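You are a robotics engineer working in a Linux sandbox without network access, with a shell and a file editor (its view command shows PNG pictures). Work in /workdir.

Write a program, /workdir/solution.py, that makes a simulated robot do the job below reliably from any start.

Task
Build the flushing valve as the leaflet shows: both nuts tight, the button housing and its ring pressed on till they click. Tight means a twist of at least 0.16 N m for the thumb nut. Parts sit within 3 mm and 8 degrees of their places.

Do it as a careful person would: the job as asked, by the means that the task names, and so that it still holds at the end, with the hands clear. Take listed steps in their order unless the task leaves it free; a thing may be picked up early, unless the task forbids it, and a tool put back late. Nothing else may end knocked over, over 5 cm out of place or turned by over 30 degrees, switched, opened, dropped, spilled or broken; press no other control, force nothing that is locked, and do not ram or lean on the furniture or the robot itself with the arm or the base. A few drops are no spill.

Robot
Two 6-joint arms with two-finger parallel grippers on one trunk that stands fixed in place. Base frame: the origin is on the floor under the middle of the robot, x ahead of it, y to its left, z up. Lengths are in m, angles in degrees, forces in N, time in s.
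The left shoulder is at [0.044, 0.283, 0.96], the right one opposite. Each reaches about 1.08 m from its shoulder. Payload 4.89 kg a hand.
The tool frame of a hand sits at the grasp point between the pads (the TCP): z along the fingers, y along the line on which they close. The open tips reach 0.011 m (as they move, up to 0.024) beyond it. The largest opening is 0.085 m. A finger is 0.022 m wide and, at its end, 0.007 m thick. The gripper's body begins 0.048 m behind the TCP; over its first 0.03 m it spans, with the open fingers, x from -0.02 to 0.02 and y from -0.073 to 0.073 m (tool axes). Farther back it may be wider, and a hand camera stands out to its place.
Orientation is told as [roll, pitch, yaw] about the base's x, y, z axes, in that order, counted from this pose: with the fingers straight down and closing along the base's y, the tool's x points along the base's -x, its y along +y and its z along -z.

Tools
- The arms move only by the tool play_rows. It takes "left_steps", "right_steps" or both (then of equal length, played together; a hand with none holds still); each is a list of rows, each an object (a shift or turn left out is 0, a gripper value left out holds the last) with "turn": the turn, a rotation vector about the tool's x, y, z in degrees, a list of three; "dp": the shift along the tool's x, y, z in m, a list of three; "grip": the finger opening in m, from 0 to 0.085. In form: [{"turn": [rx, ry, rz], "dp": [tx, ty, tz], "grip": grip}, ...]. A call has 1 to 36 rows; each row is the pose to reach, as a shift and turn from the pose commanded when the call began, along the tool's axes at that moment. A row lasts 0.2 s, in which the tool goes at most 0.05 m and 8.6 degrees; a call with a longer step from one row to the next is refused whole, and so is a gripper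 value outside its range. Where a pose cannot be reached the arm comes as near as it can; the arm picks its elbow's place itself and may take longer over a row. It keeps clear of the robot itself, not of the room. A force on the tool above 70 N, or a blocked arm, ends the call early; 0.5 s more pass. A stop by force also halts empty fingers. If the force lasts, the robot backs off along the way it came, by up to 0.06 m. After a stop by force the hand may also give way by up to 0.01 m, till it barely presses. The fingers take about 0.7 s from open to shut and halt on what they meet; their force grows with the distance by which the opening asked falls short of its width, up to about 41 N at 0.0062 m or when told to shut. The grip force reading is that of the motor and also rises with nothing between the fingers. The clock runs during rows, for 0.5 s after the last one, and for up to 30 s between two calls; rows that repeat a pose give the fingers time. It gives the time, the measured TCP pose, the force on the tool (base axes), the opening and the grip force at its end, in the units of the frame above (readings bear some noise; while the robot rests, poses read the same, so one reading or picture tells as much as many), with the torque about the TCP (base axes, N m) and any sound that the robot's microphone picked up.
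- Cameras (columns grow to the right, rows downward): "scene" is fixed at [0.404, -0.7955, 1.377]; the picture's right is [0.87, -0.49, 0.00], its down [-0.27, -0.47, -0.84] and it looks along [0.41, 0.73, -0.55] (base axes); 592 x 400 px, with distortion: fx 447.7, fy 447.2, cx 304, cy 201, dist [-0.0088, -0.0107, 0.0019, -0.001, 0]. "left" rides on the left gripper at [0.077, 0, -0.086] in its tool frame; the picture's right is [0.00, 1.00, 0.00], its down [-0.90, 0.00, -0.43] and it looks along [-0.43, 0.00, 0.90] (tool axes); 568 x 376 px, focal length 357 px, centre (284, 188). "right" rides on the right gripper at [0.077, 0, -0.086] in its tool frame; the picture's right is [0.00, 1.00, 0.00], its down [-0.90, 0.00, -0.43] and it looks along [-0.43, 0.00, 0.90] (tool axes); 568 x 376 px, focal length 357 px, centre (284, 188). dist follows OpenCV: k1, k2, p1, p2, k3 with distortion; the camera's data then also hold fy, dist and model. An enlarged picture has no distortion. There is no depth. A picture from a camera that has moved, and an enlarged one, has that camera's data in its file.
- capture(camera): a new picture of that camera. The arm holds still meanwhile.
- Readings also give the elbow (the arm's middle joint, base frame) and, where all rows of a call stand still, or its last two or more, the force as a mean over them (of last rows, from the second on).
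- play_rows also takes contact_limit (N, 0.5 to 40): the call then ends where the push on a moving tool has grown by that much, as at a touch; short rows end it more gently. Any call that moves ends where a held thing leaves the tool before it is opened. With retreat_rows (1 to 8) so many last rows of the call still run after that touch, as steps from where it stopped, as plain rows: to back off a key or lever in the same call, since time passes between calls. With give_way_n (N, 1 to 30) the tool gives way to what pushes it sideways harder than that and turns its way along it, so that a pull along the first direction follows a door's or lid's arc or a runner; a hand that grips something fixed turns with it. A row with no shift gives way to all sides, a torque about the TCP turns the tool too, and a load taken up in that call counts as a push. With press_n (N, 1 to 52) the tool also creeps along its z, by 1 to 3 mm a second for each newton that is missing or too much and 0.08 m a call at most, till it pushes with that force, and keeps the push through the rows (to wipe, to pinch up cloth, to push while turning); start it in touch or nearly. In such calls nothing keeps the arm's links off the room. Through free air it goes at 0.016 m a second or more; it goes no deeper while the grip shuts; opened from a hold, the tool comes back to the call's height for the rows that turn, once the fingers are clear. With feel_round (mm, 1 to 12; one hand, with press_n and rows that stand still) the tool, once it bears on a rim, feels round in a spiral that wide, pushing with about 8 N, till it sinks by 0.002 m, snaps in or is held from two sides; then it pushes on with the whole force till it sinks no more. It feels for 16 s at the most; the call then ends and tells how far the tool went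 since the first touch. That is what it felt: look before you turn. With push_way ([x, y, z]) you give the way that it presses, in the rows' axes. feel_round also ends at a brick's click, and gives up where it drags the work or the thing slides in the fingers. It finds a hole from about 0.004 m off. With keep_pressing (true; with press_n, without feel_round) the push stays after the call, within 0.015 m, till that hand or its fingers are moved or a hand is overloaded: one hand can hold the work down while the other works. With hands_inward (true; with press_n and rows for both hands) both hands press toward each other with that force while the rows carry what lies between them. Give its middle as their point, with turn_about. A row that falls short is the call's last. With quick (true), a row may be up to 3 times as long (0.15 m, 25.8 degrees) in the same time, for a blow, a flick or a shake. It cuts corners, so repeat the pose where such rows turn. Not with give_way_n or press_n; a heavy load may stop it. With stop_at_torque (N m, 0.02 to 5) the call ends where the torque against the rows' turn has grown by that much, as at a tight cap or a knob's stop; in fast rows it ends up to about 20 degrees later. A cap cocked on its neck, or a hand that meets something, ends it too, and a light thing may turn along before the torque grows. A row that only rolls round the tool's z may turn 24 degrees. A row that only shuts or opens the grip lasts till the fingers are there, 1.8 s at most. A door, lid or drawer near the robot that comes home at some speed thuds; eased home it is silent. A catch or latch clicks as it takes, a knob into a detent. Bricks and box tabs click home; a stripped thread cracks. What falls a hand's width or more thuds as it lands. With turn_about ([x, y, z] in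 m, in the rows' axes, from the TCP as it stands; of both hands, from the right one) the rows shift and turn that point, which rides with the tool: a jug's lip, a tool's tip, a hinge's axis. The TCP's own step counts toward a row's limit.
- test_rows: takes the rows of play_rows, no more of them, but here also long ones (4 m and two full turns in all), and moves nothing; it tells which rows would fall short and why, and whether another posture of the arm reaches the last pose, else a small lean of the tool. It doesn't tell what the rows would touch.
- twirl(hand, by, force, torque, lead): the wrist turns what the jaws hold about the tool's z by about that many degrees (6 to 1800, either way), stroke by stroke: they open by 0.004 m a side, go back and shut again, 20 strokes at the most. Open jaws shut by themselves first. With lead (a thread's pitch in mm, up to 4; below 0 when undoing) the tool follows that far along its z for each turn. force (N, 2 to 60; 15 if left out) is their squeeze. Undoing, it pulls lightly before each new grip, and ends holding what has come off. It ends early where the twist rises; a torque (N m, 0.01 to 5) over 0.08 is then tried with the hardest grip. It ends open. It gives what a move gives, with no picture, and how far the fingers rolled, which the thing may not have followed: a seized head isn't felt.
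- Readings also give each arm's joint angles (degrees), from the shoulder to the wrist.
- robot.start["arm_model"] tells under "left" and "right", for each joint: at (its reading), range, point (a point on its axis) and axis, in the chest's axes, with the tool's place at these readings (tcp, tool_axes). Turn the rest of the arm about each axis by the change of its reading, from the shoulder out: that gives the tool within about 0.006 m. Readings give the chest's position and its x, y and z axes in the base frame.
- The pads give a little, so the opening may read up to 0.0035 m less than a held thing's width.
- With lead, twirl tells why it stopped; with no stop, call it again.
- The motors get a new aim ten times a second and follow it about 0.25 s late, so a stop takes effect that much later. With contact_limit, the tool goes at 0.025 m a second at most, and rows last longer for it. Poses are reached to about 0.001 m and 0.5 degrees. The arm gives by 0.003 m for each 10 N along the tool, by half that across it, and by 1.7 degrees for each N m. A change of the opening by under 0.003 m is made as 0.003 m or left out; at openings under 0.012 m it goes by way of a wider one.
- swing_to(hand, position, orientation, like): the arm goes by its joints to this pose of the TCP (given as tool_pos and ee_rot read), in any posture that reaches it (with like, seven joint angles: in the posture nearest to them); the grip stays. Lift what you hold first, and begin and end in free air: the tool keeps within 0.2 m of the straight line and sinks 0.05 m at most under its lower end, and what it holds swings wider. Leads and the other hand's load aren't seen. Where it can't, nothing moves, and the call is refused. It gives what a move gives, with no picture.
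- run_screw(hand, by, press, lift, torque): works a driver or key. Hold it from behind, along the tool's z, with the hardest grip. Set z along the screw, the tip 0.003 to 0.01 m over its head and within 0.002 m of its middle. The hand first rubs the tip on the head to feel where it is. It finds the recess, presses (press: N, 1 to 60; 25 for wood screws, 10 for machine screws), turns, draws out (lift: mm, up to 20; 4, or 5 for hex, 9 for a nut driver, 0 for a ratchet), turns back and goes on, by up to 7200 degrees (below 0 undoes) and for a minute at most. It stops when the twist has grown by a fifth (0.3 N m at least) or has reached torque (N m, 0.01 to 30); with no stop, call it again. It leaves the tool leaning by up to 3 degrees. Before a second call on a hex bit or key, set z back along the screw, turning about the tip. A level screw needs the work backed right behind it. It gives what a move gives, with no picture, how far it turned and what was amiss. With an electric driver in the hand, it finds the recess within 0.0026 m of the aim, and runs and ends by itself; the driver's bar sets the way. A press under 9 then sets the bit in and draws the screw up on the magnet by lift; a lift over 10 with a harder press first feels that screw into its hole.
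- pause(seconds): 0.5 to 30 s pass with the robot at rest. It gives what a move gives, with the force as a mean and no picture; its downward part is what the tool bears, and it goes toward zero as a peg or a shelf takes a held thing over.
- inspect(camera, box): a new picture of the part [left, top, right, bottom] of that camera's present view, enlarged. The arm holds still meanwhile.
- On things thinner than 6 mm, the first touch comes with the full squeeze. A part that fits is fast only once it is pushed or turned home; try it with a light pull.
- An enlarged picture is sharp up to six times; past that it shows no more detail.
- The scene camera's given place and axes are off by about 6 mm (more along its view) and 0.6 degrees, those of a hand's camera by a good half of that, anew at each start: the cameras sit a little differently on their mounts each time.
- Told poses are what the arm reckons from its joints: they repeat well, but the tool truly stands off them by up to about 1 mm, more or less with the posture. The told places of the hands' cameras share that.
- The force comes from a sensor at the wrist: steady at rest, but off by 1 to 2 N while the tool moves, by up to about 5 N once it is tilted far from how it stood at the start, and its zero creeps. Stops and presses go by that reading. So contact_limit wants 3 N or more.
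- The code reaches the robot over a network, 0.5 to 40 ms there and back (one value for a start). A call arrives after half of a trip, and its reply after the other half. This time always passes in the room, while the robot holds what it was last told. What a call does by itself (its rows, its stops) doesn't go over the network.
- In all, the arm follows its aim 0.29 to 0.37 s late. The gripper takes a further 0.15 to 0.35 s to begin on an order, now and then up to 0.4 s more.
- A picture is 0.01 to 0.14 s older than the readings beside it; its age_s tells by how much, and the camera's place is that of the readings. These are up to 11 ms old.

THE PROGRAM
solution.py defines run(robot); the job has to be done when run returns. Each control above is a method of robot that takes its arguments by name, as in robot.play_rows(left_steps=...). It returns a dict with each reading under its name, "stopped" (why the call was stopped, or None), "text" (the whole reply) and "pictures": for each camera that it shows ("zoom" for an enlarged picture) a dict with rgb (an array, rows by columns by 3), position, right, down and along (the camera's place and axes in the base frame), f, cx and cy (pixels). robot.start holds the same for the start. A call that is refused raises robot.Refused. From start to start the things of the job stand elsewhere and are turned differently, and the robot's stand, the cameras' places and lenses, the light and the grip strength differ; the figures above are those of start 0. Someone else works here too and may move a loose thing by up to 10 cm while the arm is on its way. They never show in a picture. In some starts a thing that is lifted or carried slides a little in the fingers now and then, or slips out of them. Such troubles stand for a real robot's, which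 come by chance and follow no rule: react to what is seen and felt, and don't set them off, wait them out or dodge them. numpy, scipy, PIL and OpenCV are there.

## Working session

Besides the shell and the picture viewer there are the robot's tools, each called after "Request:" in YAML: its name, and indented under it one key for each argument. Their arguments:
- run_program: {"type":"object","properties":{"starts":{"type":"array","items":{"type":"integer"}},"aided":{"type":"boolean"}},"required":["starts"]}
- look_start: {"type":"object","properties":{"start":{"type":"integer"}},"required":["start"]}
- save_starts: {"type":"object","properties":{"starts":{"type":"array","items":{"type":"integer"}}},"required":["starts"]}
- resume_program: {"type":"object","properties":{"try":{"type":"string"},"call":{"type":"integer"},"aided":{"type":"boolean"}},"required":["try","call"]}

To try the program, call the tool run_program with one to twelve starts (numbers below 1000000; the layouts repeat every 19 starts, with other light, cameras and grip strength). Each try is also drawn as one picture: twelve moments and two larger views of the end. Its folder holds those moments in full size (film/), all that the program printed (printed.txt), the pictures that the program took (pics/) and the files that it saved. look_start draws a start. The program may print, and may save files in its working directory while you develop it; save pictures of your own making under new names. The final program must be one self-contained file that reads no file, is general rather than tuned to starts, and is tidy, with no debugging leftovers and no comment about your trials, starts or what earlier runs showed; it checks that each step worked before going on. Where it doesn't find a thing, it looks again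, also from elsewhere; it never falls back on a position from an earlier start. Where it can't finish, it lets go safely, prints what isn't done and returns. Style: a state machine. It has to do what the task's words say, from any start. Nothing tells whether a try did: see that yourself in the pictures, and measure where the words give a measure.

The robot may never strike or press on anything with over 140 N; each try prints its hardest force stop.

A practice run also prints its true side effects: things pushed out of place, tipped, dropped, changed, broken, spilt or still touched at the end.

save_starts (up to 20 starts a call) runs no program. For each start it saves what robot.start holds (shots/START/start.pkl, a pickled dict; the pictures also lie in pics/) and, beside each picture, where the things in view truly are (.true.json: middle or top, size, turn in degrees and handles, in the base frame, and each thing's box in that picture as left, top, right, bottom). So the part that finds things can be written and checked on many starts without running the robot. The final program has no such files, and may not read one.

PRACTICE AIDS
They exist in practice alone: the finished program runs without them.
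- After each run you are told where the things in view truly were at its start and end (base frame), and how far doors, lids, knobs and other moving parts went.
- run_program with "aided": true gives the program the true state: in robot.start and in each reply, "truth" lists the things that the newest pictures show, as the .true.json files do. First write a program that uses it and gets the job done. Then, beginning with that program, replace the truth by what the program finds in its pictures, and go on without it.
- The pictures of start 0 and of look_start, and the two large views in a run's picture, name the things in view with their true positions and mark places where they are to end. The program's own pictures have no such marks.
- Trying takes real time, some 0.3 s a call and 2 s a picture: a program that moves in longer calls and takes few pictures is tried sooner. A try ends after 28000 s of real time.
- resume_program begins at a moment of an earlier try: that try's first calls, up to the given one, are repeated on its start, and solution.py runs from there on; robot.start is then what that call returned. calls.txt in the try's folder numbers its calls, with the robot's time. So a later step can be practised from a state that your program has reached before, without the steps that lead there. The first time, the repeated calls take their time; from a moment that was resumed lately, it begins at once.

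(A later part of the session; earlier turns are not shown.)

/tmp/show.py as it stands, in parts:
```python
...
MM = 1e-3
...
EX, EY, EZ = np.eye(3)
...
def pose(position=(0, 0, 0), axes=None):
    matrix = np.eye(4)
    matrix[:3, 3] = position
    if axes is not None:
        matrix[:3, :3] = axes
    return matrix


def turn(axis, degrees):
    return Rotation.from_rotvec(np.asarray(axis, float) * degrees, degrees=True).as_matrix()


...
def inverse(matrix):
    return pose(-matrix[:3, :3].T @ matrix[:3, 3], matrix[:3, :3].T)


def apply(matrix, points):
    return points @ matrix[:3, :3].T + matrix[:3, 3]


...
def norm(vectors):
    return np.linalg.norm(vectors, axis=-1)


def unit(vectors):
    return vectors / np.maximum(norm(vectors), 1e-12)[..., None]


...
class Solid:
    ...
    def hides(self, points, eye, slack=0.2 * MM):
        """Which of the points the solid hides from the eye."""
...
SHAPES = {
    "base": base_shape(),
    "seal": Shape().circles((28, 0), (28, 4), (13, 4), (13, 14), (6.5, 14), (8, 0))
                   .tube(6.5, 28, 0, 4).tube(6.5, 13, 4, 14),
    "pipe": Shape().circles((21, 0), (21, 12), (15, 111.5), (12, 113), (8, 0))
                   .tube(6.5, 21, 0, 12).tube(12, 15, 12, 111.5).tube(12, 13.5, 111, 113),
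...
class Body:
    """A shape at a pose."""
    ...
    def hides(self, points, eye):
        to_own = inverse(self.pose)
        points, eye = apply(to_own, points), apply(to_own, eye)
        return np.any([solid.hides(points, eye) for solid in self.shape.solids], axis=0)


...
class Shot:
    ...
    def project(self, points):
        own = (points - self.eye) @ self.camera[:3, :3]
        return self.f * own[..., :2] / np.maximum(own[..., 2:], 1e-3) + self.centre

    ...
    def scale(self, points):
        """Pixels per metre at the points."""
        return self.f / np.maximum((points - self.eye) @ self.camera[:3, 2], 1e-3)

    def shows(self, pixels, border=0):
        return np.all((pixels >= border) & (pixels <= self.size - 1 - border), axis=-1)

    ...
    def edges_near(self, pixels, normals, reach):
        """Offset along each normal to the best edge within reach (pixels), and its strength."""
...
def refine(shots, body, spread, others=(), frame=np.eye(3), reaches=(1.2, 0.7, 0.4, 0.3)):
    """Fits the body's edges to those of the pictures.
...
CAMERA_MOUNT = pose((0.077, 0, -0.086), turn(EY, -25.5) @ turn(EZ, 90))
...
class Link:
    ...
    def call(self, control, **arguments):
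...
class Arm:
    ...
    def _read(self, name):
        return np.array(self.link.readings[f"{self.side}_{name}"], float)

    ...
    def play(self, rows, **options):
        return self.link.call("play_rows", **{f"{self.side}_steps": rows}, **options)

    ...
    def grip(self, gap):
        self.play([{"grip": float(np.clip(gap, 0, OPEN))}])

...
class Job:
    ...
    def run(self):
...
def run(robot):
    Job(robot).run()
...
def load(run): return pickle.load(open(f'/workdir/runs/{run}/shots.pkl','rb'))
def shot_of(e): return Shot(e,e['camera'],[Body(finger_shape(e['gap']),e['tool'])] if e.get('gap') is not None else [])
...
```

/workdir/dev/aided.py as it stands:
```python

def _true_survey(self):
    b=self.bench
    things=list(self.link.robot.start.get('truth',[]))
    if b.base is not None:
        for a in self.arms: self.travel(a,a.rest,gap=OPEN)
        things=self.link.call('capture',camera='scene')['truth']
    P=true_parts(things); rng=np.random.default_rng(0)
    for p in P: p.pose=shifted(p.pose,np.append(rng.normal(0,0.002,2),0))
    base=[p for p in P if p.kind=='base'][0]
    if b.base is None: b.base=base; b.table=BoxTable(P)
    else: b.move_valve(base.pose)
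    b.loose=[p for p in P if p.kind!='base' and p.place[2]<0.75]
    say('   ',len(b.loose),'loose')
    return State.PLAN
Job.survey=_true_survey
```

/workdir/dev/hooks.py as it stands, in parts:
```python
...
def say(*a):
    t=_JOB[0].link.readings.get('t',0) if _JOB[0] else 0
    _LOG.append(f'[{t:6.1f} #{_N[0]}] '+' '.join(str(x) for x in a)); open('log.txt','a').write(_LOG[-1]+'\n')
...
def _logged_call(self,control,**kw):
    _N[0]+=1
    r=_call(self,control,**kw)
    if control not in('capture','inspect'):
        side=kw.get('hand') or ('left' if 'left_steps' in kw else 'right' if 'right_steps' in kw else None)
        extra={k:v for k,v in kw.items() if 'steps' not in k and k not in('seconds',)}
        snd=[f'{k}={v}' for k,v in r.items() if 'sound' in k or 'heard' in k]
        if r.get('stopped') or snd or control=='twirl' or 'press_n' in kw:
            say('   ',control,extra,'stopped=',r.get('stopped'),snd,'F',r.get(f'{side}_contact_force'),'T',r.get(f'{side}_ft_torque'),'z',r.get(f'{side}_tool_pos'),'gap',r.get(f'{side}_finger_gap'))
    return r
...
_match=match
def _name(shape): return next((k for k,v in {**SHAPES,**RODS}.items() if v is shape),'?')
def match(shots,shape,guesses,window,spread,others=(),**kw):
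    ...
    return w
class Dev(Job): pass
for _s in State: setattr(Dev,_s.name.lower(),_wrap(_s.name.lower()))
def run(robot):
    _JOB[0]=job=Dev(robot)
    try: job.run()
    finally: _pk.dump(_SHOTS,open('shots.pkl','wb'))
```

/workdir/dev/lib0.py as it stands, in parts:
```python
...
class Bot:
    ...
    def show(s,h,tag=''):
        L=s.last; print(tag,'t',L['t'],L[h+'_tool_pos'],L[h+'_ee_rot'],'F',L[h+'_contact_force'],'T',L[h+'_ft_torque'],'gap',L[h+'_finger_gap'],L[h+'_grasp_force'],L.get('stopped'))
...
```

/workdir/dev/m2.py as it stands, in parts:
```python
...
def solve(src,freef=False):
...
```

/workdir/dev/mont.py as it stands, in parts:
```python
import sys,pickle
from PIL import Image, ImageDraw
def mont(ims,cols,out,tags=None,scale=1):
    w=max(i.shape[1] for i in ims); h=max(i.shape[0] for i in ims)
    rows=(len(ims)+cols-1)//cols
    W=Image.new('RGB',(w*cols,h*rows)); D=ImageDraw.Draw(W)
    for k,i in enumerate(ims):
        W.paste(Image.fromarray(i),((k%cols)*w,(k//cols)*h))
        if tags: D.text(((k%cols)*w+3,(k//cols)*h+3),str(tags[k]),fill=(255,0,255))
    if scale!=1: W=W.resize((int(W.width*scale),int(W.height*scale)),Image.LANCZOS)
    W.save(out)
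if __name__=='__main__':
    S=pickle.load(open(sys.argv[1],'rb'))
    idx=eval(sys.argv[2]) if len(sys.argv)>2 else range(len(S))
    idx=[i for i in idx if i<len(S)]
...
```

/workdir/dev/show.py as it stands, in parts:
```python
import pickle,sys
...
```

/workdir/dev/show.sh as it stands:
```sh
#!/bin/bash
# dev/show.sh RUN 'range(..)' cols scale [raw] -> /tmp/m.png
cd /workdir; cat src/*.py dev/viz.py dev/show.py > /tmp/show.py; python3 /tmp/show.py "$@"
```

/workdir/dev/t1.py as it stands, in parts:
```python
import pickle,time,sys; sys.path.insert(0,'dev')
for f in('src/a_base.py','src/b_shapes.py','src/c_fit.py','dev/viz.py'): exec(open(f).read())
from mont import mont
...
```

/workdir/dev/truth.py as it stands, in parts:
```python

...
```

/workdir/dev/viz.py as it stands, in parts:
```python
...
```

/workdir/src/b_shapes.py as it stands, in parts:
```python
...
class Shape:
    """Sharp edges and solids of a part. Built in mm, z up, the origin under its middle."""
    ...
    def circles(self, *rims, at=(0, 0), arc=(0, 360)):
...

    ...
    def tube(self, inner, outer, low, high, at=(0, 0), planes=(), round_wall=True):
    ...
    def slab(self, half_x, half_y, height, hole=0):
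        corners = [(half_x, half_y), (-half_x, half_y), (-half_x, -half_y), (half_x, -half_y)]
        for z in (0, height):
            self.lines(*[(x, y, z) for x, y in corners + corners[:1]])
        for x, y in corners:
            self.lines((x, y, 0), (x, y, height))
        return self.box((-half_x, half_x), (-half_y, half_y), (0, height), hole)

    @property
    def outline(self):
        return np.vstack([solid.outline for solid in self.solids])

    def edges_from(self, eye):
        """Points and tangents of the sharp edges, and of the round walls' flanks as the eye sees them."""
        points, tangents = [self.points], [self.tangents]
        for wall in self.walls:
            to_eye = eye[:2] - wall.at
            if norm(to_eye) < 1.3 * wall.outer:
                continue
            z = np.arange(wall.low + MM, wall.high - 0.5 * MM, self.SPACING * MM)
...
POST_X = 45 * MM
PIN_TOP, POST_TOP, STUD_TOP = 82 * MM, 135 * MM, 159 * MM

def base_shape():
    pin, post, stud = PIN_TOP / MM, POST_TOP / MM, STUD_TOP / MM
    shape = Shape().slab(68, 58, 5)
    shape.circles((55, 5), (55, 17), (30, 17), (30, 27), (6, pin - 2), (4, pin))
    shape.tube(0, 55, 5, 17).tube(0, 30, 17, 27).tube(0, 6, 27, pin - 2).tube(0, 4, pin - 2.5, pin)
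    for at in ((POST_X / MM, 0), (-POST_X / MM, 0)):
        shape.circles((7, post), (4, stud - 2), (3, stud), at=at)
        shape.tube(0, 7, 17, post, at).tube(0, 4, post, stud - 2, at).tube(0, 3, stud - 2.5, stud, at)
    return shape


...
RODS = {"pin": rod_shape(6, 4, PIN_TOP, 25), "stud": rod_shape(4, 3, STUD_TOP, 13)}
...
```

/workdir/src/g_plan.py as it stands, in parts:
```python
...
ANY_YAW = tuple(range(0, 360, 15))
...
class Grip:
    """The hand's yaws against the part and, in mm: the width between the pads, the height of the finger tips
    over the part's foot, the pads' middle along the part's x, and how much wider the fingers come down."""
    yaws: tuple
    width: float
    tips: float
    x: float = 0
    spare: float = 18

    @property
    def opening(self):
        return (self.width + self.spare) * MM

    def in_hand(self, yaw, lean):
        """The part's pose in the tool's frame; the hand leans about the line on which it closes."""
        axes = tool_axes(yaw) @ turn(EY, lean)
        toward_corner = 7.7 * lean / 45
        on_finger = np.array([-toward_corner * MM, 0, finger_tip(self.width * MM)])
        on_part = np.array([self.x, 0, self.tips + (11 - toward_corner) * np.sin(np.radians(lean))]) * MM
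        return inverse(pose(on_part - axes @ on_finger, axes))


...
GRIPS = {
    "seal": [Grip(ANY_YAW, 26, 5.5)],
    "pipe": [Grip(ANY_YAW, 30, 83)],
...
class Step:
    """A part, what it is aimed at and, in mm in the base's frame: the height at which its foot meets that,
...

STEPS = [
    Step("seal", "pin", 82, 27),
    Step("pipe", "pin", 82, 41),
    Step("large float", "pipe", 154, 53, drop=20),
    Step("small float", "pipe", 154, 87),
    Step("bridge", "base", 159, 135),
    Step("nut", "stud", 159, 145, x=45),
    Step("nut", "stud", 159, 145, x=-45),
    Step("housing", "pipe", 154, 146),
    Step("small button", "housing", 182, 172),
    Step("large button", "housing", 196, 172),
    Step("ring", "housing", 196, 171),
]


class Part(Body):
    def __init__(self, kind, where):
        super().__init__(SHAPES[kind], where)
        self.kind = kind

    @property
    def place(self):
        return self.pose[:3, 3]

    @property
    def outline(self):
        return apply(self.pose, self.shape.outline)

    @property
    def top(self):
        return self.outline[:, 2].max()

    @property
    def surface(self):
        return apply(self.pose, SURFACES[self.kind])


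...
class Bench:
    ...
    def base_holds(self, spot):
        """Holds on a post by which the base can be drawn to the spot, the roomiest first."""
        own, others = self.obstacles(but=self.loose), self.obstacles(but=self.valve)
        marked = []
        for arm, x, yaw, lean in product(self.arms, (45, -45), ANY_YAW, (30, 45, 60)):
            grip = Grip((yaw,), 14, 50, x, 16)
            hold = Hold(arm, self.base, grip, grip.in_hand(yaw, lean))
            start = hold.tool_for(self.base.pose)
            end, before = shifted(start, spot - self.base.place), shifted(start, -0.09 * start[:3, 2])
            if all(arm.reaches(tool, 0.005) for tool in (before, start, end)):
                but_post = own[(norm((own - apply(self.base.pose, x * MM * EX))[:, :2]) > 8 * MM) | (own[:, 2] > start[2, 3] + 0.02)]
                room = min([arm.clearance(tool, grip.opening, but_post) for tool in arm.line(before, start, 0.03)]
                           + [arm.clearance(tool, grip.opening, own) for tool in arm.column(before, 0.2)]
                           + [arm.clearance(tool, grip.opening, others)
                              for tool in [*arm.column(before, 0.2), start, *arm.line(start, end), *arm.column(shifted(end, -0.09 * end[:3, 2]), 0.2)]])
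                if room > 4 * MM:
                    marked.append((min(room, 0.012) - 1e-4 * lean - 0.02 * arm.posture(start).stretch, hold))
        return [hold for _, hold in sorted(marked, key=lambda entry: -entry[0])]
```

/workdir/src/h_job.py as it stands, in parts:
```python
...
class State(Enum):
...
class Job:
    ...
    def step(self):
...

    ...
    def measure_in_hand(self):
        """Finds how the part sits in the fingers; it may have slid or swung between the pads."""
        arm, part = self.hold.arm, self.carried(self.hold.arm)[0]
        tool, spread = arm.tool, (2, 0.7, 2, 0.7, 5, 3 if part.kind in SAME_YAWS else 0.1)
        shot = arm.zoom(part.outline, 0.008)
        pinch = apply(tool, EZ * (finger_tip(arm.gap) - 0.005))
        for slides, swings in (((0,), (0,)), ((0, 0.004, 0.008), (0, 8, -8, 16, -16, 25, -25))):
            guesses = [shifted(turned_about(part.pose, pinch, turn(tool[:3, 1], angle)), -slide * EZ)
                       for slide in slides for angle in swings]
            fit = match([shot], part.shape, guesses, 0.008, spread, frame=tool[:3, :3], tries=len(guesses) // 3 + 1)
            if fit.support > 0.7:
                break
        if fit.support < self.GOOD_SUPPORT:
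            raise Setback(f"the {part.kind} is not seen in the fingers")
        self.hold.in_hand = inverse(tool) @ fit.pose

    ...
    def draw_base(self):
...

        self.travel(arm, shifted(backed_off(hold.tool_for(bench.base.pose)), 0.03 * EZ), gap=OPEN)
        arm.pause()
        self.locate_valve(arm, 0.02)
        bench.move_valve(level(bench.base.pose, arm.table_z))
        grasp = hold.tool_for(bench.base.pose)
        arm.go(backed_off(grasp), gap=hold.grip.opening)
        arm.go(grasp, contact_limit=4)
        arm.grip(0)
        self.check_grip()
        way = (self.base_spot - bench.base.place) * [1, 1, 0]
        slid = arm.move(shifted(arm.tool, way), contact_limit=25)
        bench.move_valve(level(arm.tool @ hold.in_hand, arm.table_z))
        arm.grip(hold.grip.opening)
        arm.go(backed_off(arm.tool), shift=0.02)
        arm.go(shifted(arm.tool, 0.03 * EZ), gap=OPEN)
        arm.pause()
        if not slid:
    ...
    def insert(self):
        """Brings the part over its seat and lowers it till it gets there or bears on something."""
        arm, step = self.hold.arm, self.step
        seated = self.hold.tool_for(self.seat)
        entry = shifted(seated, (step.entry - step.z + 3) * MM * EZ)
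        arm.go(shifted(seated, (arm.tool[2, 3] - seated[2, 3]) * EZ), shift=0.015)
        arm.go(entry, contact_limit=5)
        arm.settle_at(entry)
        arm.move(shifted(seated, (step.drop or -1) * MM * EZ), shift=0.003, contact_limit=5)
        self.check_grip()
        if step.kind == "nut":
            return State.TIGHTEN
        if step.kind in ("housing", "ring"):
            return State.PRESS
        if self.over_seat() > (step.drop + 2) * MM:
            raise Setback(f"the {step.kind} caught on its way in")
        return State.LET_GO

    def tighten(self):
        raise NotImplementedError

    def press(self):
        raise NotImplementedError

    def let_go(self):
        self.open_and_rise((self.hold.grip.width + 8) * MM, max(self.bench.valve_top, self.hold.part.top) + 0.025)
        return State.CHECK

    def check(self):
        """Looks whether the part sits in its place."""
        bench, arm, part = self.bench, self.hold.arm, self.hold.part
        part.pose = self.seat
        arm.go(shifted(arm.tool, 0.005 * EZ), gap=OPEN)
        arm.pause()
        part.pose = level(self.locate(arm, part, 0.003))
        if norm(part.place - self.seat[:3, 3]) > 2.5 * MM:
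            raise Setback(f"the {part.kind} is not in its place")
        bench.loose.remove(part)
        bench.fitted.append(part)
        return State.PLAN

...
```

View /tmp/m.png

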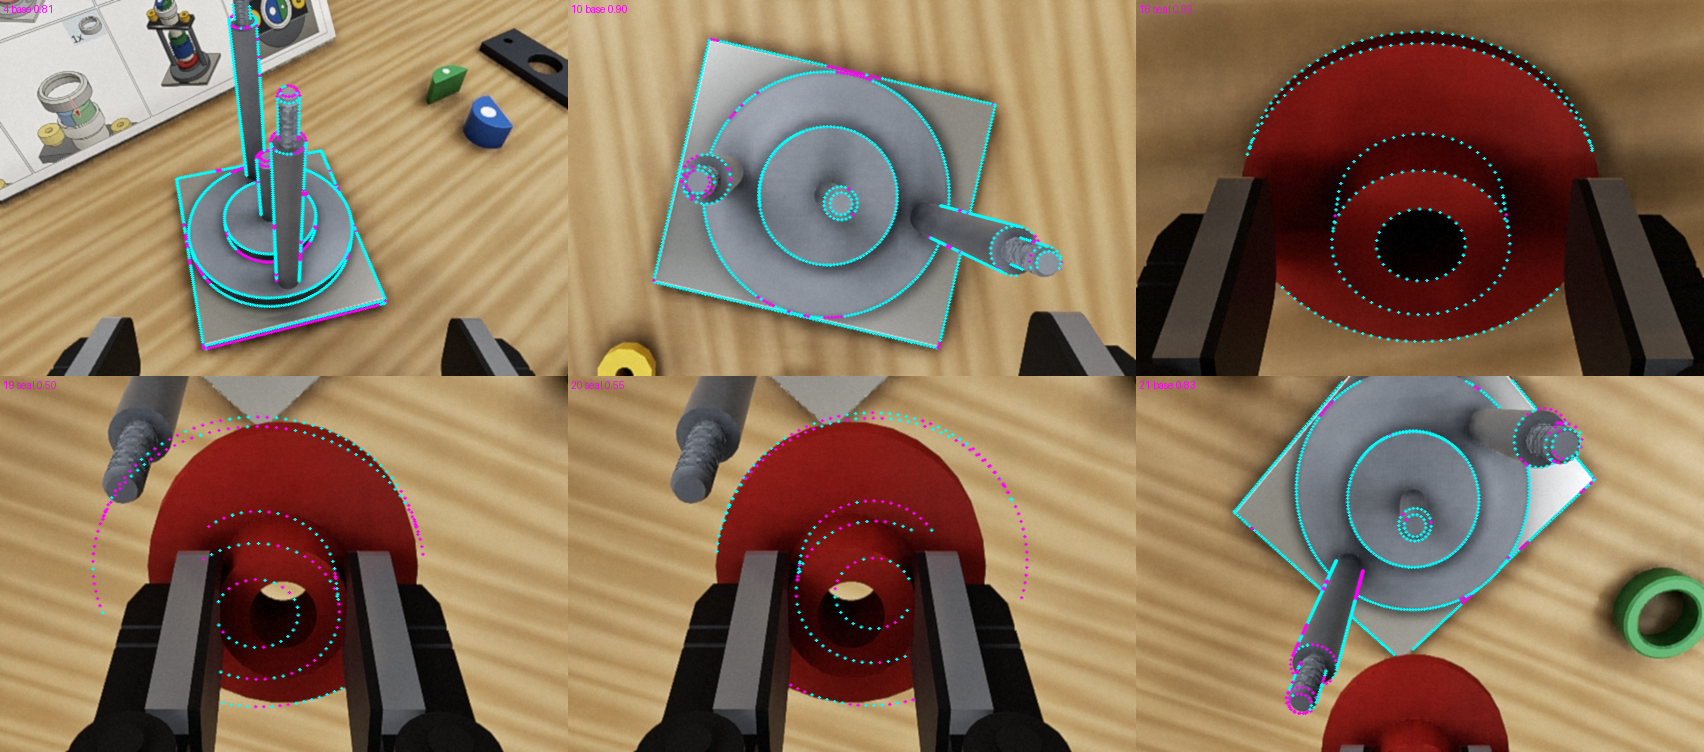

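```bash
cd /workdir && cat > dev/dims.py <<'EOF'
def groups(shape):
    """split model edge points into consecutive primitives"""
    P=shape.points; T=shape.tangents; out=[]; start=0
    for i in range(1,len(P)+1):
        if i==len(P) or norm(P[i]-P[i-1])>2.3*MM or abs(P[i,2]-P[i-1,2])>1e-6 and abs(T[i,2])<0.5 or T[i]@T[i-1]<0.8 or abs((P[i]-P[i-1])@np.cross(T[i-1],EZ))>0.45*MM:
            out.append(np.arange(start,i)); start=i
    return out
def measure(entries,shape,reach=1.5):
    for g in groups(shape):
        P,T=shape.points[g],shape.tangents[g]
        if abs(T[0,2])>0.5 or len(g)<4: continue
        out=np.cross(T,EZ); A=[];b=[];W=[]
        for shot,body,others in entries:
            pts=apply(body.pose,P); tan=T@body.pose[:3,:3].T; o=out@body.pose[:3,:3].T
            keep=shot.shows(shot.project(pts),4)
            for bl in [body,*others,*shot.blockers]:
                if keep.any(): keep[keep]=~bl.hides(pts[keep],shot.eye)
            if keep.sum()<2: continue
            pts,tan,o=pts[keep],tan[keep],o[keep]; pix=shot.project(pts)
            n=unit(shot.project(pts+tan*MM)-pix)[:,::-1]*[1,-1]; sc=shot.scale(pts)
            off,st=shot.edges_near(pix,n,max(2,reach*MM*np.median(sc)))
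            A.append(np.stack([((shot.project(pts+o*MM)-pix)*n).sum(1),((shot.project(pts+body.pose[:3,2]*MM)-pix)*n).sum(1)],1)/(sc*MM)[:,None]); b.append(off/sc/MM); W.append(np.clip(st/2-0.7,0,1))
        straight=np.ptp(T,axis=0).max()<1e-6
        if straight: desc=f'line d={abs(P[0]@out[0])/MM:5.1f}'
        else:
            r=norm(P[1]-P[0])/norm(T[1]-T[0]); c=P[0]-out[0]*r; desc=f'circ r={r/MM:5.1f} at {c[0]/MM:4.0f}'
        if not A: print(f'  {desc} z={P[0,2]/MM:6.1f} unseen'); continue
        A,b,W=map(np.concatenate,(A,b,W)); x=np.zeros(2)
        for noise in (1,1,.6,.4,.3,.2,.15,.15,.15):
            w=W/(1+((b-A@x)/noise)**2); H=A.T*w@A+np.eye(2)*0.02; x=np.linalg.solve(H,A.T@(w*b))
        sd=np.sqrt(np.diag(np.linalg.inv(H)))*0.3
        print(f'  {desc} z={P[0,2]/MM:6.1f}  n={len(b):4d} in={(W*(abs(b-A@x)<0.2)).sum()/len(b):.2f}  dr={x[0]:+.2f}±{sd[0]:.2f} dz={x[1]:+.2f}±{sd[1]:.2f}')
EOF
cat > dev/t3.py <<'EOF'
S=load('009_start4'); mount=CAMERA_MOUNT@pose(np.array([-0.38,-2.28,-0.58])*MM,turn([0.54,-0.13,0.11],1))
E=[]
for i in [4,5,6,7,8,9,10,11,12,13,14,21]:
    e=S[i]; sh=shot_of(e); f=refine([sh],Body(SHAPES['base'],e['pose']),(3,3,3,.5,.5,2))
    E.append((sh,Body(SHAPES['base'],f.pose),[]))
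    print(i,round(f.support,2),np.round((e['tool']@mount@inverse(e['camera'])@f.pose)[:3,3]/MM,1))
measure(E,SHAPES['base'],2)
EOF
cat > dev/run.sh <<'EOF'
#!/bin/bash
# dev/run.sh script.py args : runs script with src + dev helpers
cd /workdir; f=$1; shift; (cat src/*.py dev/viz.py dev/truth.py dev/dims.py; sed '/^if __name__/,$d' dev/show.py; cat $f) > /tmp/_run_$$.py; python3 /tmp/_run_$$.py "$@"; rm /tmp/_run_$$.py
EOF
chmod +x dev/run.sh; dev/run.sh dev/t3.py
```

```text
4 0.81 [ 944.9 -123.6  743.3]
5 0.81 [777.1 -28.1 742.9]
6 0.81 [776.7 -28.  742.9]
7 0.78 [776.5 -27.8 742.9]
8 0.82 [776.5 -28.5 741. ]
9 0.82 [776.3 -28.3 742.2]
10 0.9 [776.9 -27.9 742. ]
11 0.82 [776.9 -27.9 742.3]
12 0.91 [776.8 -28.  742.8]
13 0.88 [777.  -28.  741.1]
14 0.86 [776.9 -28.1 741.8]
21 0.83 [776.5 -27.9 743. ]
  line d= 58.0 z=   0.0  n= 180 in=0.90  dr=-0.08±0.17 dz=+4.06±1.36
  line d= 68.0 z=   0.0  n= 154 in=0.30  dr=-0.04±0.04 dz=+2.42±0.83
  line d= 58.0 z=   0.0  n= 180 in=0.96  dr=-0.02±0.03 dz=+4.84±0.23
  line d= 68.0 z=   0.0  n= 385 in=0.87  dr=-0.00±0.05 dz=+5.14±0.15
  line d= 58.0 z=   5.0  n= 945 in=0.77  dr=+0.00±0.02 dz=-0.05±0.06
  line d= 68.0 z=   5.0  n= 737 in=0.54  dr=-0.15±0.03 dz=+0.19±0.06
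  line d= 58.0 z=   5.0  n= 996 in=0.58  dr=-0.05±0.02 dz=-0.26±0.07
  line d= 68.0 z=   5.0  n= 842 in=0.79  dr=-0.03±0.01 dz=+0.06±0.05
  circ r= 55.0 at   -0 z=   5.0  n= 815 in=0.32  dr=+0.16±0.03 dz=+0.81±0.13
  circ r= 55.0 at   -0 z=  17.0  n=2417 in=0.65  dr=+0.11±0.01 dz=-0.15±0.03
  circ r= 30.0 at    0 z=  17.0  n= 553 in=0.50  dr=+0.07±0.03 dz=+2.61±0.11
  circ r= 30.0 at    0 z=  27.0  n=1315 in=0.86  dr=+0.11±0.01 dz=+0.44±0.04
  circ r=  6.0 at   -0 z=  80.0  n= 264 in=0.47  dr=-0.06±0.03 dz=-1.62±0.10
  circ r=  4.0 at    0 z=  82.0  n= 176 in=0.66  dr=-0.10±0.03 dz=-1.24±0.10
  circ r=  7.0 at   45 z= 135.0  n= 289 in=0.44  dr=-0.10±0.03 dz=-0.64±0.10
  circ r=  4.0 at   45 z= 157.0  n= 171 in=0.36  dr=-0.04±0.04 dz=-0.25±0.11
  circ r=  3.0 at   45 z= 159.0  n= 192 in=0.38  dr=+0.01±0.04 dz=-0.65±0.09
  circ r=  7.0 at  -45 z= 135.0  n= 270 in=0.37  dr=-0.19±0.03 dz=-0.73±0.10
  circ r=  4.0 at  -45 z= 157.0  n= 121 in=0.40  dr=-0.07±0.05 dz=-0.25±0.13
  circ r=  3.0 at  -45 z= 159.0  n= 139 in=0.43  dr=-0.08±0.05 dz=-0.18±0.11
```

```bash
cd /workdir && python3 - <<'EOF'
s=open('src/b_shapes.py').read()
s=s.replace('''    shape = Shape().slab(68, 58, 5)
    shape.circles((55, 5), (55, 17), (30, 17), (30, 27), (6, pin - 2), (4, pin))
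    shape.tube(0, 55, 5, 17).tube(0, 30, 17, 27).tube(0, 6, 27, pin - 2).tube(0, 4, pin - 2.5, pin)''','''    shape = Shape().slab(68, 58, 6)
    shape.circles((55, 6), (55, 18), (30, 18), (30, 28), (6, pin - 2), (4, pin))
    shape.tube(0, 55, 6, 18).tube(0, 30, 18, 28).tube(0, 6, 28, pin - 2).tube(0, 4, pin - 2.5, pin)''')
s=s.replace("shape.tube(0, 7, 17, post, at)","shape.tube(0, 7, 18, post, at)")
s=s.replace('''    @property
    def outline(self):
        return np.vstack([solid.outline for solid in self.solids])
''','''    def squashed(self, axis, share):
        """The shape as it looks when squeezed to this share of its width along the axis."""
        shape, squeeze = Shape(), np.eye(3) - (1 - share) * np.outer(axis, axis)
        shape.points, shape.tangents, shape.solids = self.points @ squeeze, unit(self.tangents @ squeeze), self.solids
        return shape

    @property
    def outline(self):
        return np.vstack([solid.outline for solid in self.solids])
''')
open('src/b_shapes.py','w').write(s)

s=open('src/g_plan.py').read()
s=s.replace('''    over the part's foot, the pads' middle along the part's x, and how much wider the fingers come down."""''','''    over the part's foot, the pads' middle along the part's x, how much wider the fingers come down,
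    and the opening to which they close on a soft part."""''')
s=s.replace("    spare: float = 18\n","    spare: float = 18\n    gentle: float = 0\n")
s=s.replace('"seal": [Grip(ANY_YAW, 26, 5.5)]','"seal": [Grip(ANY_YAW, 26, 5.5, gentle=23.5)]')
s=s.replace('"pin", 82, 27)','"pin", 82, 28)').replace('"pin", 82, 41)','"pin", 82, 42)').replace('154, 53,','155, 54,').replace('154, 87','155, 88').replace('154, 146','155, 146')
open('src/g_plan.py','w').write(s)

s=open('src/h_job.py').read()
s=s.replace('''        arm.grip(0)
        self.holding = True''','''        arm.grip(hold.grip.gentle * MM)
        self.holding = True''')
s=s.replace('''        pinch = apply(tool,''','''        shape = part.shape
        if self.hold.grip.gentle:
            shape = shape.squashed(self.hold.in_hand[1, :3], min(1, (arm.gap / MM + 0.5) / self.hold.grip.width))
        pinch = apply(tool,''').replace("fit = match([shot], part.shape, guesses, 0.008,","fit = match([shot], shape, guesses, 0.008,")
s=s.replace('''    def tighten(self):
        raise NotImplementedError

    def press(self):
        raise NotImplementedError
''','''    def tighten(self):
        arm = self.hold.arm
        for _ in range(4):
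            reply = self.link.call("twirl", hand=arm.side, by=1800, force=15, torque=0.22, lead=1.25)
            print(reply["text"], [key for key in reply if key not in self.link.robot.start])
            if reply["stopped"]:
                break
        return State.LET_GO

    def press(self):
        arm = self.hold.arm
        reply = arm.play([{}] * 10, press_n=48)
        print(reply["text"][:300], self.over_seat())
        return State.LET_GO
''')
open('src/h_job.py','w').write(s)

s=open('dev/hooks.py').read()
s=s.replace("def _name(shape): return next((k for k,v in {**SHAPES,**RODS}.items() if v is shape),'?')","def _name(shape): return next((k for k,v in {**SHAPES,**RODS}.items() if v.solids is shape.solids),'?')")
s=s.replace("'stopped=',r.get('stopped'),snd,","'stopped=',str(r.get('stopped'))[:95],snd,")
s=s.replace("class Dev(Job): pass","""class Dev(Job):
    def check_grip(self):
        a=self.hold.arm; say(f'    grip {a.gap/MM:.1f} of {self.hold.grip.width} force',a._read('grasp_force')); return super().check_grip()
    def over_seat(self):
        o=super().over_seat(); say(f'    over seat {o/MM:.2f}  F',self.hold.arm.force); return o""")
open('dev/hooks.py','w').write(s)
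EOF
dev/build.sh dev/truth.py dev/hooks.py dev/aided.py
```

```text
(no output)
```

Request:
run_program:
  starts: [4]
  aided: true

```text
start 4: the program crashed; ended at 237 s after 138 calls; force stops 0; side effects: flush pipe is still touched; picture: runs/010_start4/film.png
truly, at the start (base frame, m): flushing valve base middle [0.944, -0.124, 0.819], turned 152.0 degrees; valve seal middle [0.884, 0.117, 0.747], turned 175.0 degrees; overflow pipe middle [0.735, -0.193, 0.796], turned -109.0 degrees; large float middle [0.728, 0.181, 0.757], turned -172.0 degrees; small float middle [0.767, 0.049, 0.75], turned -45.0 degrees; valve bridge middle [0.912, -0.444, 0.745], turned 169.0 degrees; large button middle [0.905, -0.325, 0.752], turned -119.0 degrees; small button middle [0.96, -0.345, 0.752], turned -11.0 degrees; thumb nut middle [0.671, -0.09, 0.748], turned 152.0 degrees; thumb nut middle [0.742, -0.127, 0.748], turned -104.0 degrees; button housing middle [0.672, -0.372, 0.758], turned 119.0 degrees; button ring middle [0.819, -0.53, 0.747], turned 6.0 degrees
truly, at the end (base frame, m): flushing valve base middle [0.777, -0.03, 0.819], turned 154.0 degrees; valve seal middle [0.777, -0.03, 0.777], turned -148.0 degrees; overflow pipe middle [0.777, -0.03, 0.841], turned -105.0 degrees; large float middle [0.728, 0.181, 0.757], turned -172.0 degrees; small float middle [0.788, 0.119, 0.75], turned -45.0 degrees; thumb nut middle [0.671, -0.09, 0.748], turned 152.0 degrees; thumb nut middle [0.742, -0.127, 0.748], turned -104.0 degrees; button housing middle [0.672, -0.372, 0.758], turned 119.0 degrees; flushing valve leaflet middle [1.192, -0.133, 0.873], turned -93.0 degrees
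insert: the pipe caught on its way in
Traceback (most recent call last):
  File "solution.py", line 1398, in run
    try: job.run()
         ~~~~~~~^^
  File "solution.py", line 1027, in run
    state = getattr(self, state.name.lower())()
  File "solution.py", line 1387, in w
    try: return getattr(super(Dev,self),name)()
                ~~~~~~~~~~~~~~~~~~~~~~~~~~~~~^^
  File "solution.py", line 1314, in recover
    raise NotImplementedError
NotImplementedError
```

```bash
cd /workdir && sed -n '/mount/,$p' runs/010_start4/log.txt | cut -c1-260; dev/show.sh 010_start4 'range(17,40)' 4 0.75
```

```text
[ 113.5 #61]     mount 9 [-0.8  -2.86 -0.79] [ 0.42 -0.06 -0.08] base [778.1 -30.1 741.5] [-0.001   0.0013  1.    ] miss 0.39
[ 113.5 #61] PLAN 
[ 113.5 #61] PICK seal left
[ 119.5 #64]     fit15 seal sup 0.97 n 292 d [-0.4 -0.2  0.4] r [0. 0. 0.] at [884.9 117.  740.4]
[ 121.8 #67]     fit16 seal sup 0.98 n 254 d [ 0.  -0.1 -0.5] r [ 0.  0. -0.] at [884.9 117.  741. ]
[ 127.5 #71]     grip 23.7 of 26 force 1.4
[ 128.8 #72]     grip 23.7 of 26 force 1.2
[ 128.8 #72] AIM seal left
[ 133.7 #74]     grip 23.7 of 26 force 1.4
[ 133.7 #75]     fit17 seal sup 0.91 n 167 d [-0.3  0.1 -1.7] r [-0.2  0.4 -0. ] at [815.3 -16.8 917.2]
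[ 133.7 #76]     fit18 base sup 0.87 n 887 d [-0.5  0.   0.6] r [-0.1 -0.1 -0. ] at [777.6 -30.1 742.1]
[ 133.7 #77]     fit19 pin sup 0.88 n 41 d [-0.2  0.1 -0.1] r [-0.  0.  0.] at [777.4 -30.  742. ]
[ 133.7 #77] INSERT seal left
[ 147.7 #83]     play_rows {'contact_limit': 5} stopped= stopped in row 20 (left hand): the force on the tool changed by as much as was asked; the comma [] F [0.4, -0.8, 0.6] T [0.09, -0.01, 0.01] z [0.778, -0.0299, 0.8029] gap 0.0253
[ 147.7 #83]     grip 25.3 of 26 force 6.6
[ 147.7 #83]     over seat 0.78  F [ 0.4 -0.8  0.6]
[ 147.7 #83] LET_GO seal left
[ 151.4 #85] CHECK seal left
[ 154.1 #88]     fit20 seal sup 0.99 n 274 d [ 0.1 -0.4  0.5] r [-0. -0. -0.] at [777.5 -30.4 770.5]
[ 154.1 #88] PLAN 
[ 154.1 #88] CALIBRATE pipe right
[ 164.3 #92]     fit21 base sup 0.92 n 1469 d [ 0.6 -2.2 -1.5] r [ 0.2 -0.4 -0.3] at [778.2 -32.3 740.6]
[ 167.2 #95]     fit22 base sup 0.81 n 1489 d [ 0.8  0.1 -0.5] r [ 0.3 -0.7 -0. ] at [779.  -32.2 740.1]
[ 172.2 #98]     fit23 base sup 0.83 n 1421 d [-4.2 -0.7  0.3] r [-0.4 -0.2  0.1] at [774.8 -32.9 740.4]
[ 177.1 #101]     fit24 base sup 0.85 n 1362 d [-1.   4.1  0.6] r [-0.5  0.4  0.1] at [773.8 -28.8 741. ]
[ 182.6 #104]     fit25 base sup 0.86 n 767 d [ 0.9 -3.6  0.6] r [-0.3 -0.  -0. ] at [774.7 -32.4 741.6]
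[ 188.1 #107]     fit26 base sup 0.84 n 1478 d [ 4.1  0.  -1.3] r [ 0.1 -0.5 -0.2] at [778.8 -32.4 740.3]
[ 193.7 #110]     fit27 base sup 0.86 n 760 d [0.8 3.2 0.7] r [ 0.3 -0.   0.2] at [779.6 -29.2 741. ]
[ 199.2 #113]     fit28 base sup 0.88 n 1412 d [-2.5  2.8  0.2] r [ 0.2  0.6 -0. ] at [777.1 -26.4 741.2]
[ 204.1 #116]     fit29 base sup 0.85 n 1461 d [ 2.3 -2.8 -0.7] r [0.5 0.2 0.1] at [779.4 -29.2 740.5]
[ 204.1 #116]     mount 9 [1.89 2.22 0.16] [ 0.42  0.23 -0.2 ] base [776.6 -29.8 740.6] [ 8.e-04 -1.e-04  1.e+00] miss 0.27
[ 204.1 #116] PLAN 
[ 204.1 #116] PICK pipe right
[ 209.9 #119]     fit30 pipe sup 0.91 n 356 d [-0.  -0.3  1.5] r [0.  0.1 0. ] at [ 733.9 -192.6  741.5]
[ 213.1 #122]     fit31 pipe sup 0.91 n 356 d [-0.2 -0.5  0.8] r [0.1 0.1 0. ] at [ 733.7 -193.2  741.4]
[ 217.3 #126]     grip 29.9 of 30 force 35.6
[ 218.6 #127]     grip 29.9 of 30 force 36.0
[ 218.6 #127] AIM pipe right
[ 223.8 #129]     grip 29.9 of 30 force 36.0
[ 223.8 #130]     fit32 pipe sup 0.91 n 300 d [ 0.2 -0.3  0.8] r [ 0.3  0.2 -0. ] at [809.  -19.4 918.2]
[ 223.8 #131]     fit33 base sup 0.85 n 875 d [-0.4 -0.4  0.7] r [-0.   0.1  0.1] at [776.2 -30.2 741.2]
[ 223.8 #132]     fit34 pin sup 0.98 n 41 d [-0.   0.1 -0. ] r [-0.  0.  0.] at [776.1 -30.1 741.2]
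[ 223.8 #132] INSERT pipe right
[ 236.5 #138]     play_rows {'contact_limit': 5} stopped= stopped in row 15 (right hand): the force on the tool changed by as much as was asked; the comm [] F [0.1, 0.4, 0.7] T [-0.05, 0.07, 0.01] z [0.7753, -0.0304, 0.8905] gap 0.0299
[ 236.5 #138]     grip 29.9 of 30 force 36.1
[ 236.5 #138]     over seat 2.05  F [0.1 0.4 0.7]
[ 236.5 #138]   SETBACK the pipe caught on its way in
[ 236.5 #138] RECOVER pipe right
```

View /tmp/m.png

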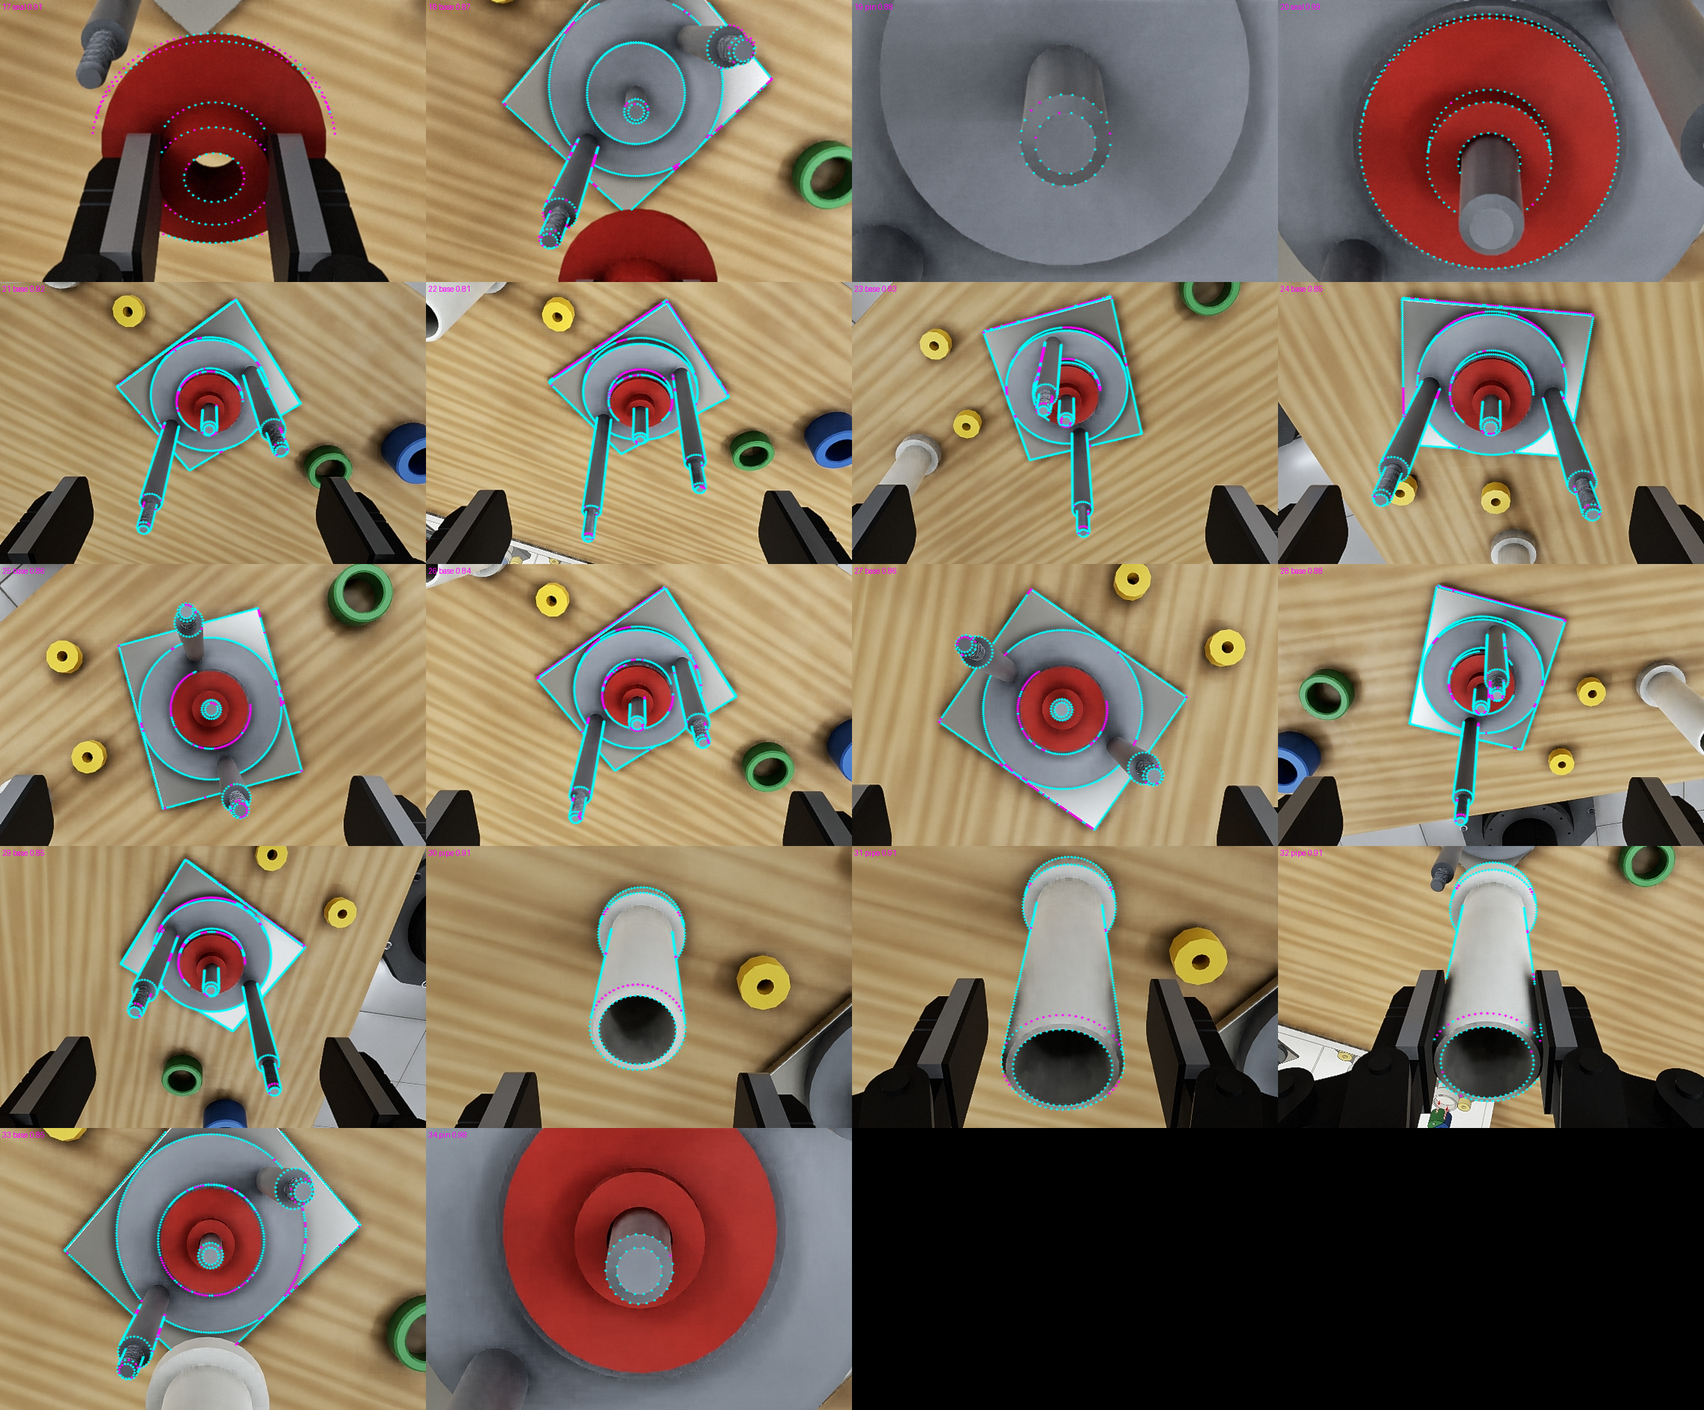

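```bash
cd /workdir && python3 - <<'EOF'
s=open('src/b_shapes.py').read()
s=s.replace('''    shape = Shape().slab(68, 58, 6)
    shape.circles((55, 6), (55, 18), (30, 18), (30, 28), (6, pin - 2), (4, pin))
    shape.tube(0, 55, 6, 18).tube(0, 30, 18, 28).tube(0, 6, 28, pin - 2)''','''    shape = Shape().slab(68, 58, 8)
    shape.circles((55, 8), (55, 20), (30, 20), (30, 30), (6, pin - 2), (4, pin))
    shape.tube(0, 55, 8, 20).tube(0, 30, 20, 30).tube(0, 6, 30, pin - 2)''')
s=s.replace("shape.tube(0, 7, 18, post, at)","shape.tube(0, 7, 20, post, at)").replace("82 * MM, 135 * MM, 159 * MM","84 * MM, 137 * MM, 161 * MM")
open('src/b_shapes.py','w').write(s)
s=open('src/g_plan.py').read()
a=s.index("STEPS = ["); b=s.index("class Part(Body)")
s=s[:a]+'''STEPS = [
    Step("seal", "pin", 84, 30),
    Step("pipe", "pin", 84, 44),
    Step("large float", "pipe", 157, 56, drop=20),
    Step("small float", "pipe", 157, 90),
    Step("bridge", "base", 161, 137),
    Step("nut", "stud", 161, 147, x=45),
    Step("nut", "stud", 161, 147, x=-45),
    Step("housing", "pipe", 157, 149),
    Step("small button", "housing", 185, 175),
    Step("large button", "housing", 199, 175),
    Step("ring", "housing", 199, 174),
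]


'''+s[b:]
open('src/g_plan.py','w').write(s)
s=open('src/h_job.py').read()
s=s.replace("(step.drop + 2) * MM","(step.drop + 3.5) * MM").replace("> 2.5 * MM:","> 4 * MM:").replace("(step.drop or -1) * MM","(step.drop or -3) * MM")
open('src/h_job.py','w').write(s)
EOF
dev/build.sh dev/truth.py dev/hooks.py dev/aided.py
```

```text
(no output)
```

Request:
run_program:
  starts: [4]
  aided: true

```text
start 4: the program crashed; ended at 836 s after 341 calls; force stops 0; side effects: flush small button is still touched; picture: runs/011_start4/film.png
truly, at the start (base frame, m): flushing valve base middle [0.944, -0.124, 0.819], turned 152.0 degrees; valve seal middle [0.884, 0.117, 0.747], turned 175.0 degrees; overflow pipe middle [0.735, -0.193, 0.796], turned -109.0 degrees; large float middle [0.728, 0.181, 0.757], turned -172.0 degrees; small float middle [0.767, 0.049, 0.75], turned -45.0 degrees; valve bridge middle [0.912, -0.444, 0.745], turned 169.0 degrees; large button middle [0.905, -0.325, 0.752], turned -119.0 degrees; small button middle [0.96, -0.345, 0.752], turned -11.0 degrees; thumb nut middle [0.671, -0.09, 0.748], turned 152.0 degrees; thumb nut middle [0.742, -0.127, 0.748], turned -104.0 degrees; button housing middle [0.672, -0.372, 0.758], turned 119.0 degrees; button ring middle [0.819, -0.53, 0.747], turned 6.0 degrees
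truly, at the end (base frame, m): flushing valve base middle [0.779, -0.032, 0.819], turned 153.0 degrees; valve seal middle [0.778, -0.032, 0.777], turned -150.0 degrees; overflow pipe middle [0.779, -0.031, 0.84], turned -106.0 degrees; large float middle [0.779, -0.032, 0.813], turned -155.0 degrees; small float middle [0.779, -0.031, 0.84], turned -57.0 degrees; valve bridge middle [0.778, -0.031, 0.88], turned 153.0 degrees; large button middle [0.905, -0.325, 0.752], turned -119.0 degrees; small button middle [0.768, -0.024, 0.932], turned 154.0 degrees; thumb nut middle [0.739, -0.011, 0.893], turned 127.0 degrees; thumb nut middle [0.819, -0.052, 0.893], turned -129.0 degrees; button housing middle [0.778, -0.031, 0.903], turned 152.0 degrees; button ring middle [0.819, -0.53, 0.747], turned 6.0 degrees
, 1.3661]
right_tool_pos: [0.8186, -0.0518, 0.9172]
right_ee_rot: [-0.1, 0.5, -131.1]
right_contact_force: [1.1, -0.3, 1.1]
right_mean force: [1.38, -0.23, 1.07]
right_ft_torque: [0.02, 0.16, 0.02]
right_finger_gap: 0.0373
right_grasp_force: 0.0
right_joint angles: [16.7, 53.7, 0.0, 44.1, 98.1, 89.7, 147.8]
right_elbow: [0.386, -0.315, 1.212]
chest position: [0.0, -0.0001, 0.9601]
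chest axes: [[1.0, 0.0, 0.0], [0.0, 1.0, 0.0], [0.0, 0.0, 1.0]]
fingers rolled: 900.0
strokes: 6 ['left_mean force', 'right_mean force', 'fingers rolled', 'strokes']
t: 762.7
left_tool_pos: [0.4402, 0.4998, 1.0804]
left_ee_rot: [0.2, 0.1, -0.1]
left_contact_force: [0.1, 0.0, 0.0]
left_mean force: [-0.05, 0.16, 0.07]
left_ft_torque: [-0.04, -0.01, -0.01]
left_finger_gap: 0.0849
left_grasp_force: 0.0
left_joint angles: [-31.9, -17.1, 0.0, 113.5, 96.5, 90.2, -32.1]
left_elbow: [-0.042, 0.3481, 1.3661]
right_tool_pos: [0.8186, -0.0518, 0.9165]
right_ee_rot: [0.4, 0.1, 7.3]
right_contact_force: [0.9, -0.8, -0.1]
right_mean force: [0.87, -0.59, 0.01]
right_ft_torque: [0.11, 0.12, 0.0]
right_finger_gap: 0.0363
right_grasp_force: 0.0
right_joint angles: [16.6, 54.0, 0.0, 43.6, 97.5, 89.6, 9.3]
right_elbow: [0.3871, -0.3151, 1.2099]
chest position: [0.0, -0.0001, 0.9601]
chest axes: [[1.0, 0.0, 0.0], [0.0, 1.0, 0.0], [0.0, 0.0, 1.0]]
fingers rolled: 202.0
strokes: 4
stopped: the twist at the wrist rose to the torque asked for ['left_mean force', 'right_mean force', 'fingers rolled', 'strokes']
t: 800.3
left_tool_pos: [0.4394, 0.4998, 1.0808]
left_ee_rot: [0.2, 0.0, -0.1]
left_contact_force: [0.1, 0.3, -0.1]
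left_mean force: [-0.11, -0.04, -0.03]
left_ft_torque: [-0.09, -0.02, -0.02]
left_finger_gap: 0.0849
left_grasp_force: 0.1
left_joint angles: [-31.9, -17.1, 0.0, 113.5, 96.5, 90.2, -32 -0.02035236125871176
insert: the small button caught on its way in
Traceback (most recent call last):
  File "solution.py", line 1398, in run
    try: job.run()
         ~~~~~~~^^
  File "solution.py", line 1027, in run
    state = getattr(self, state.name.lower())()
  File "solution.py", line 1387, in w
    try: return getattr(super(Dev,self),name)()
                ~~~~~~~~~~~~~~~~~~~~~~~~~~~~~^^
  File "solution.py", line 1314, in recover
    raise NotImplementedError
NotImplementedError
```

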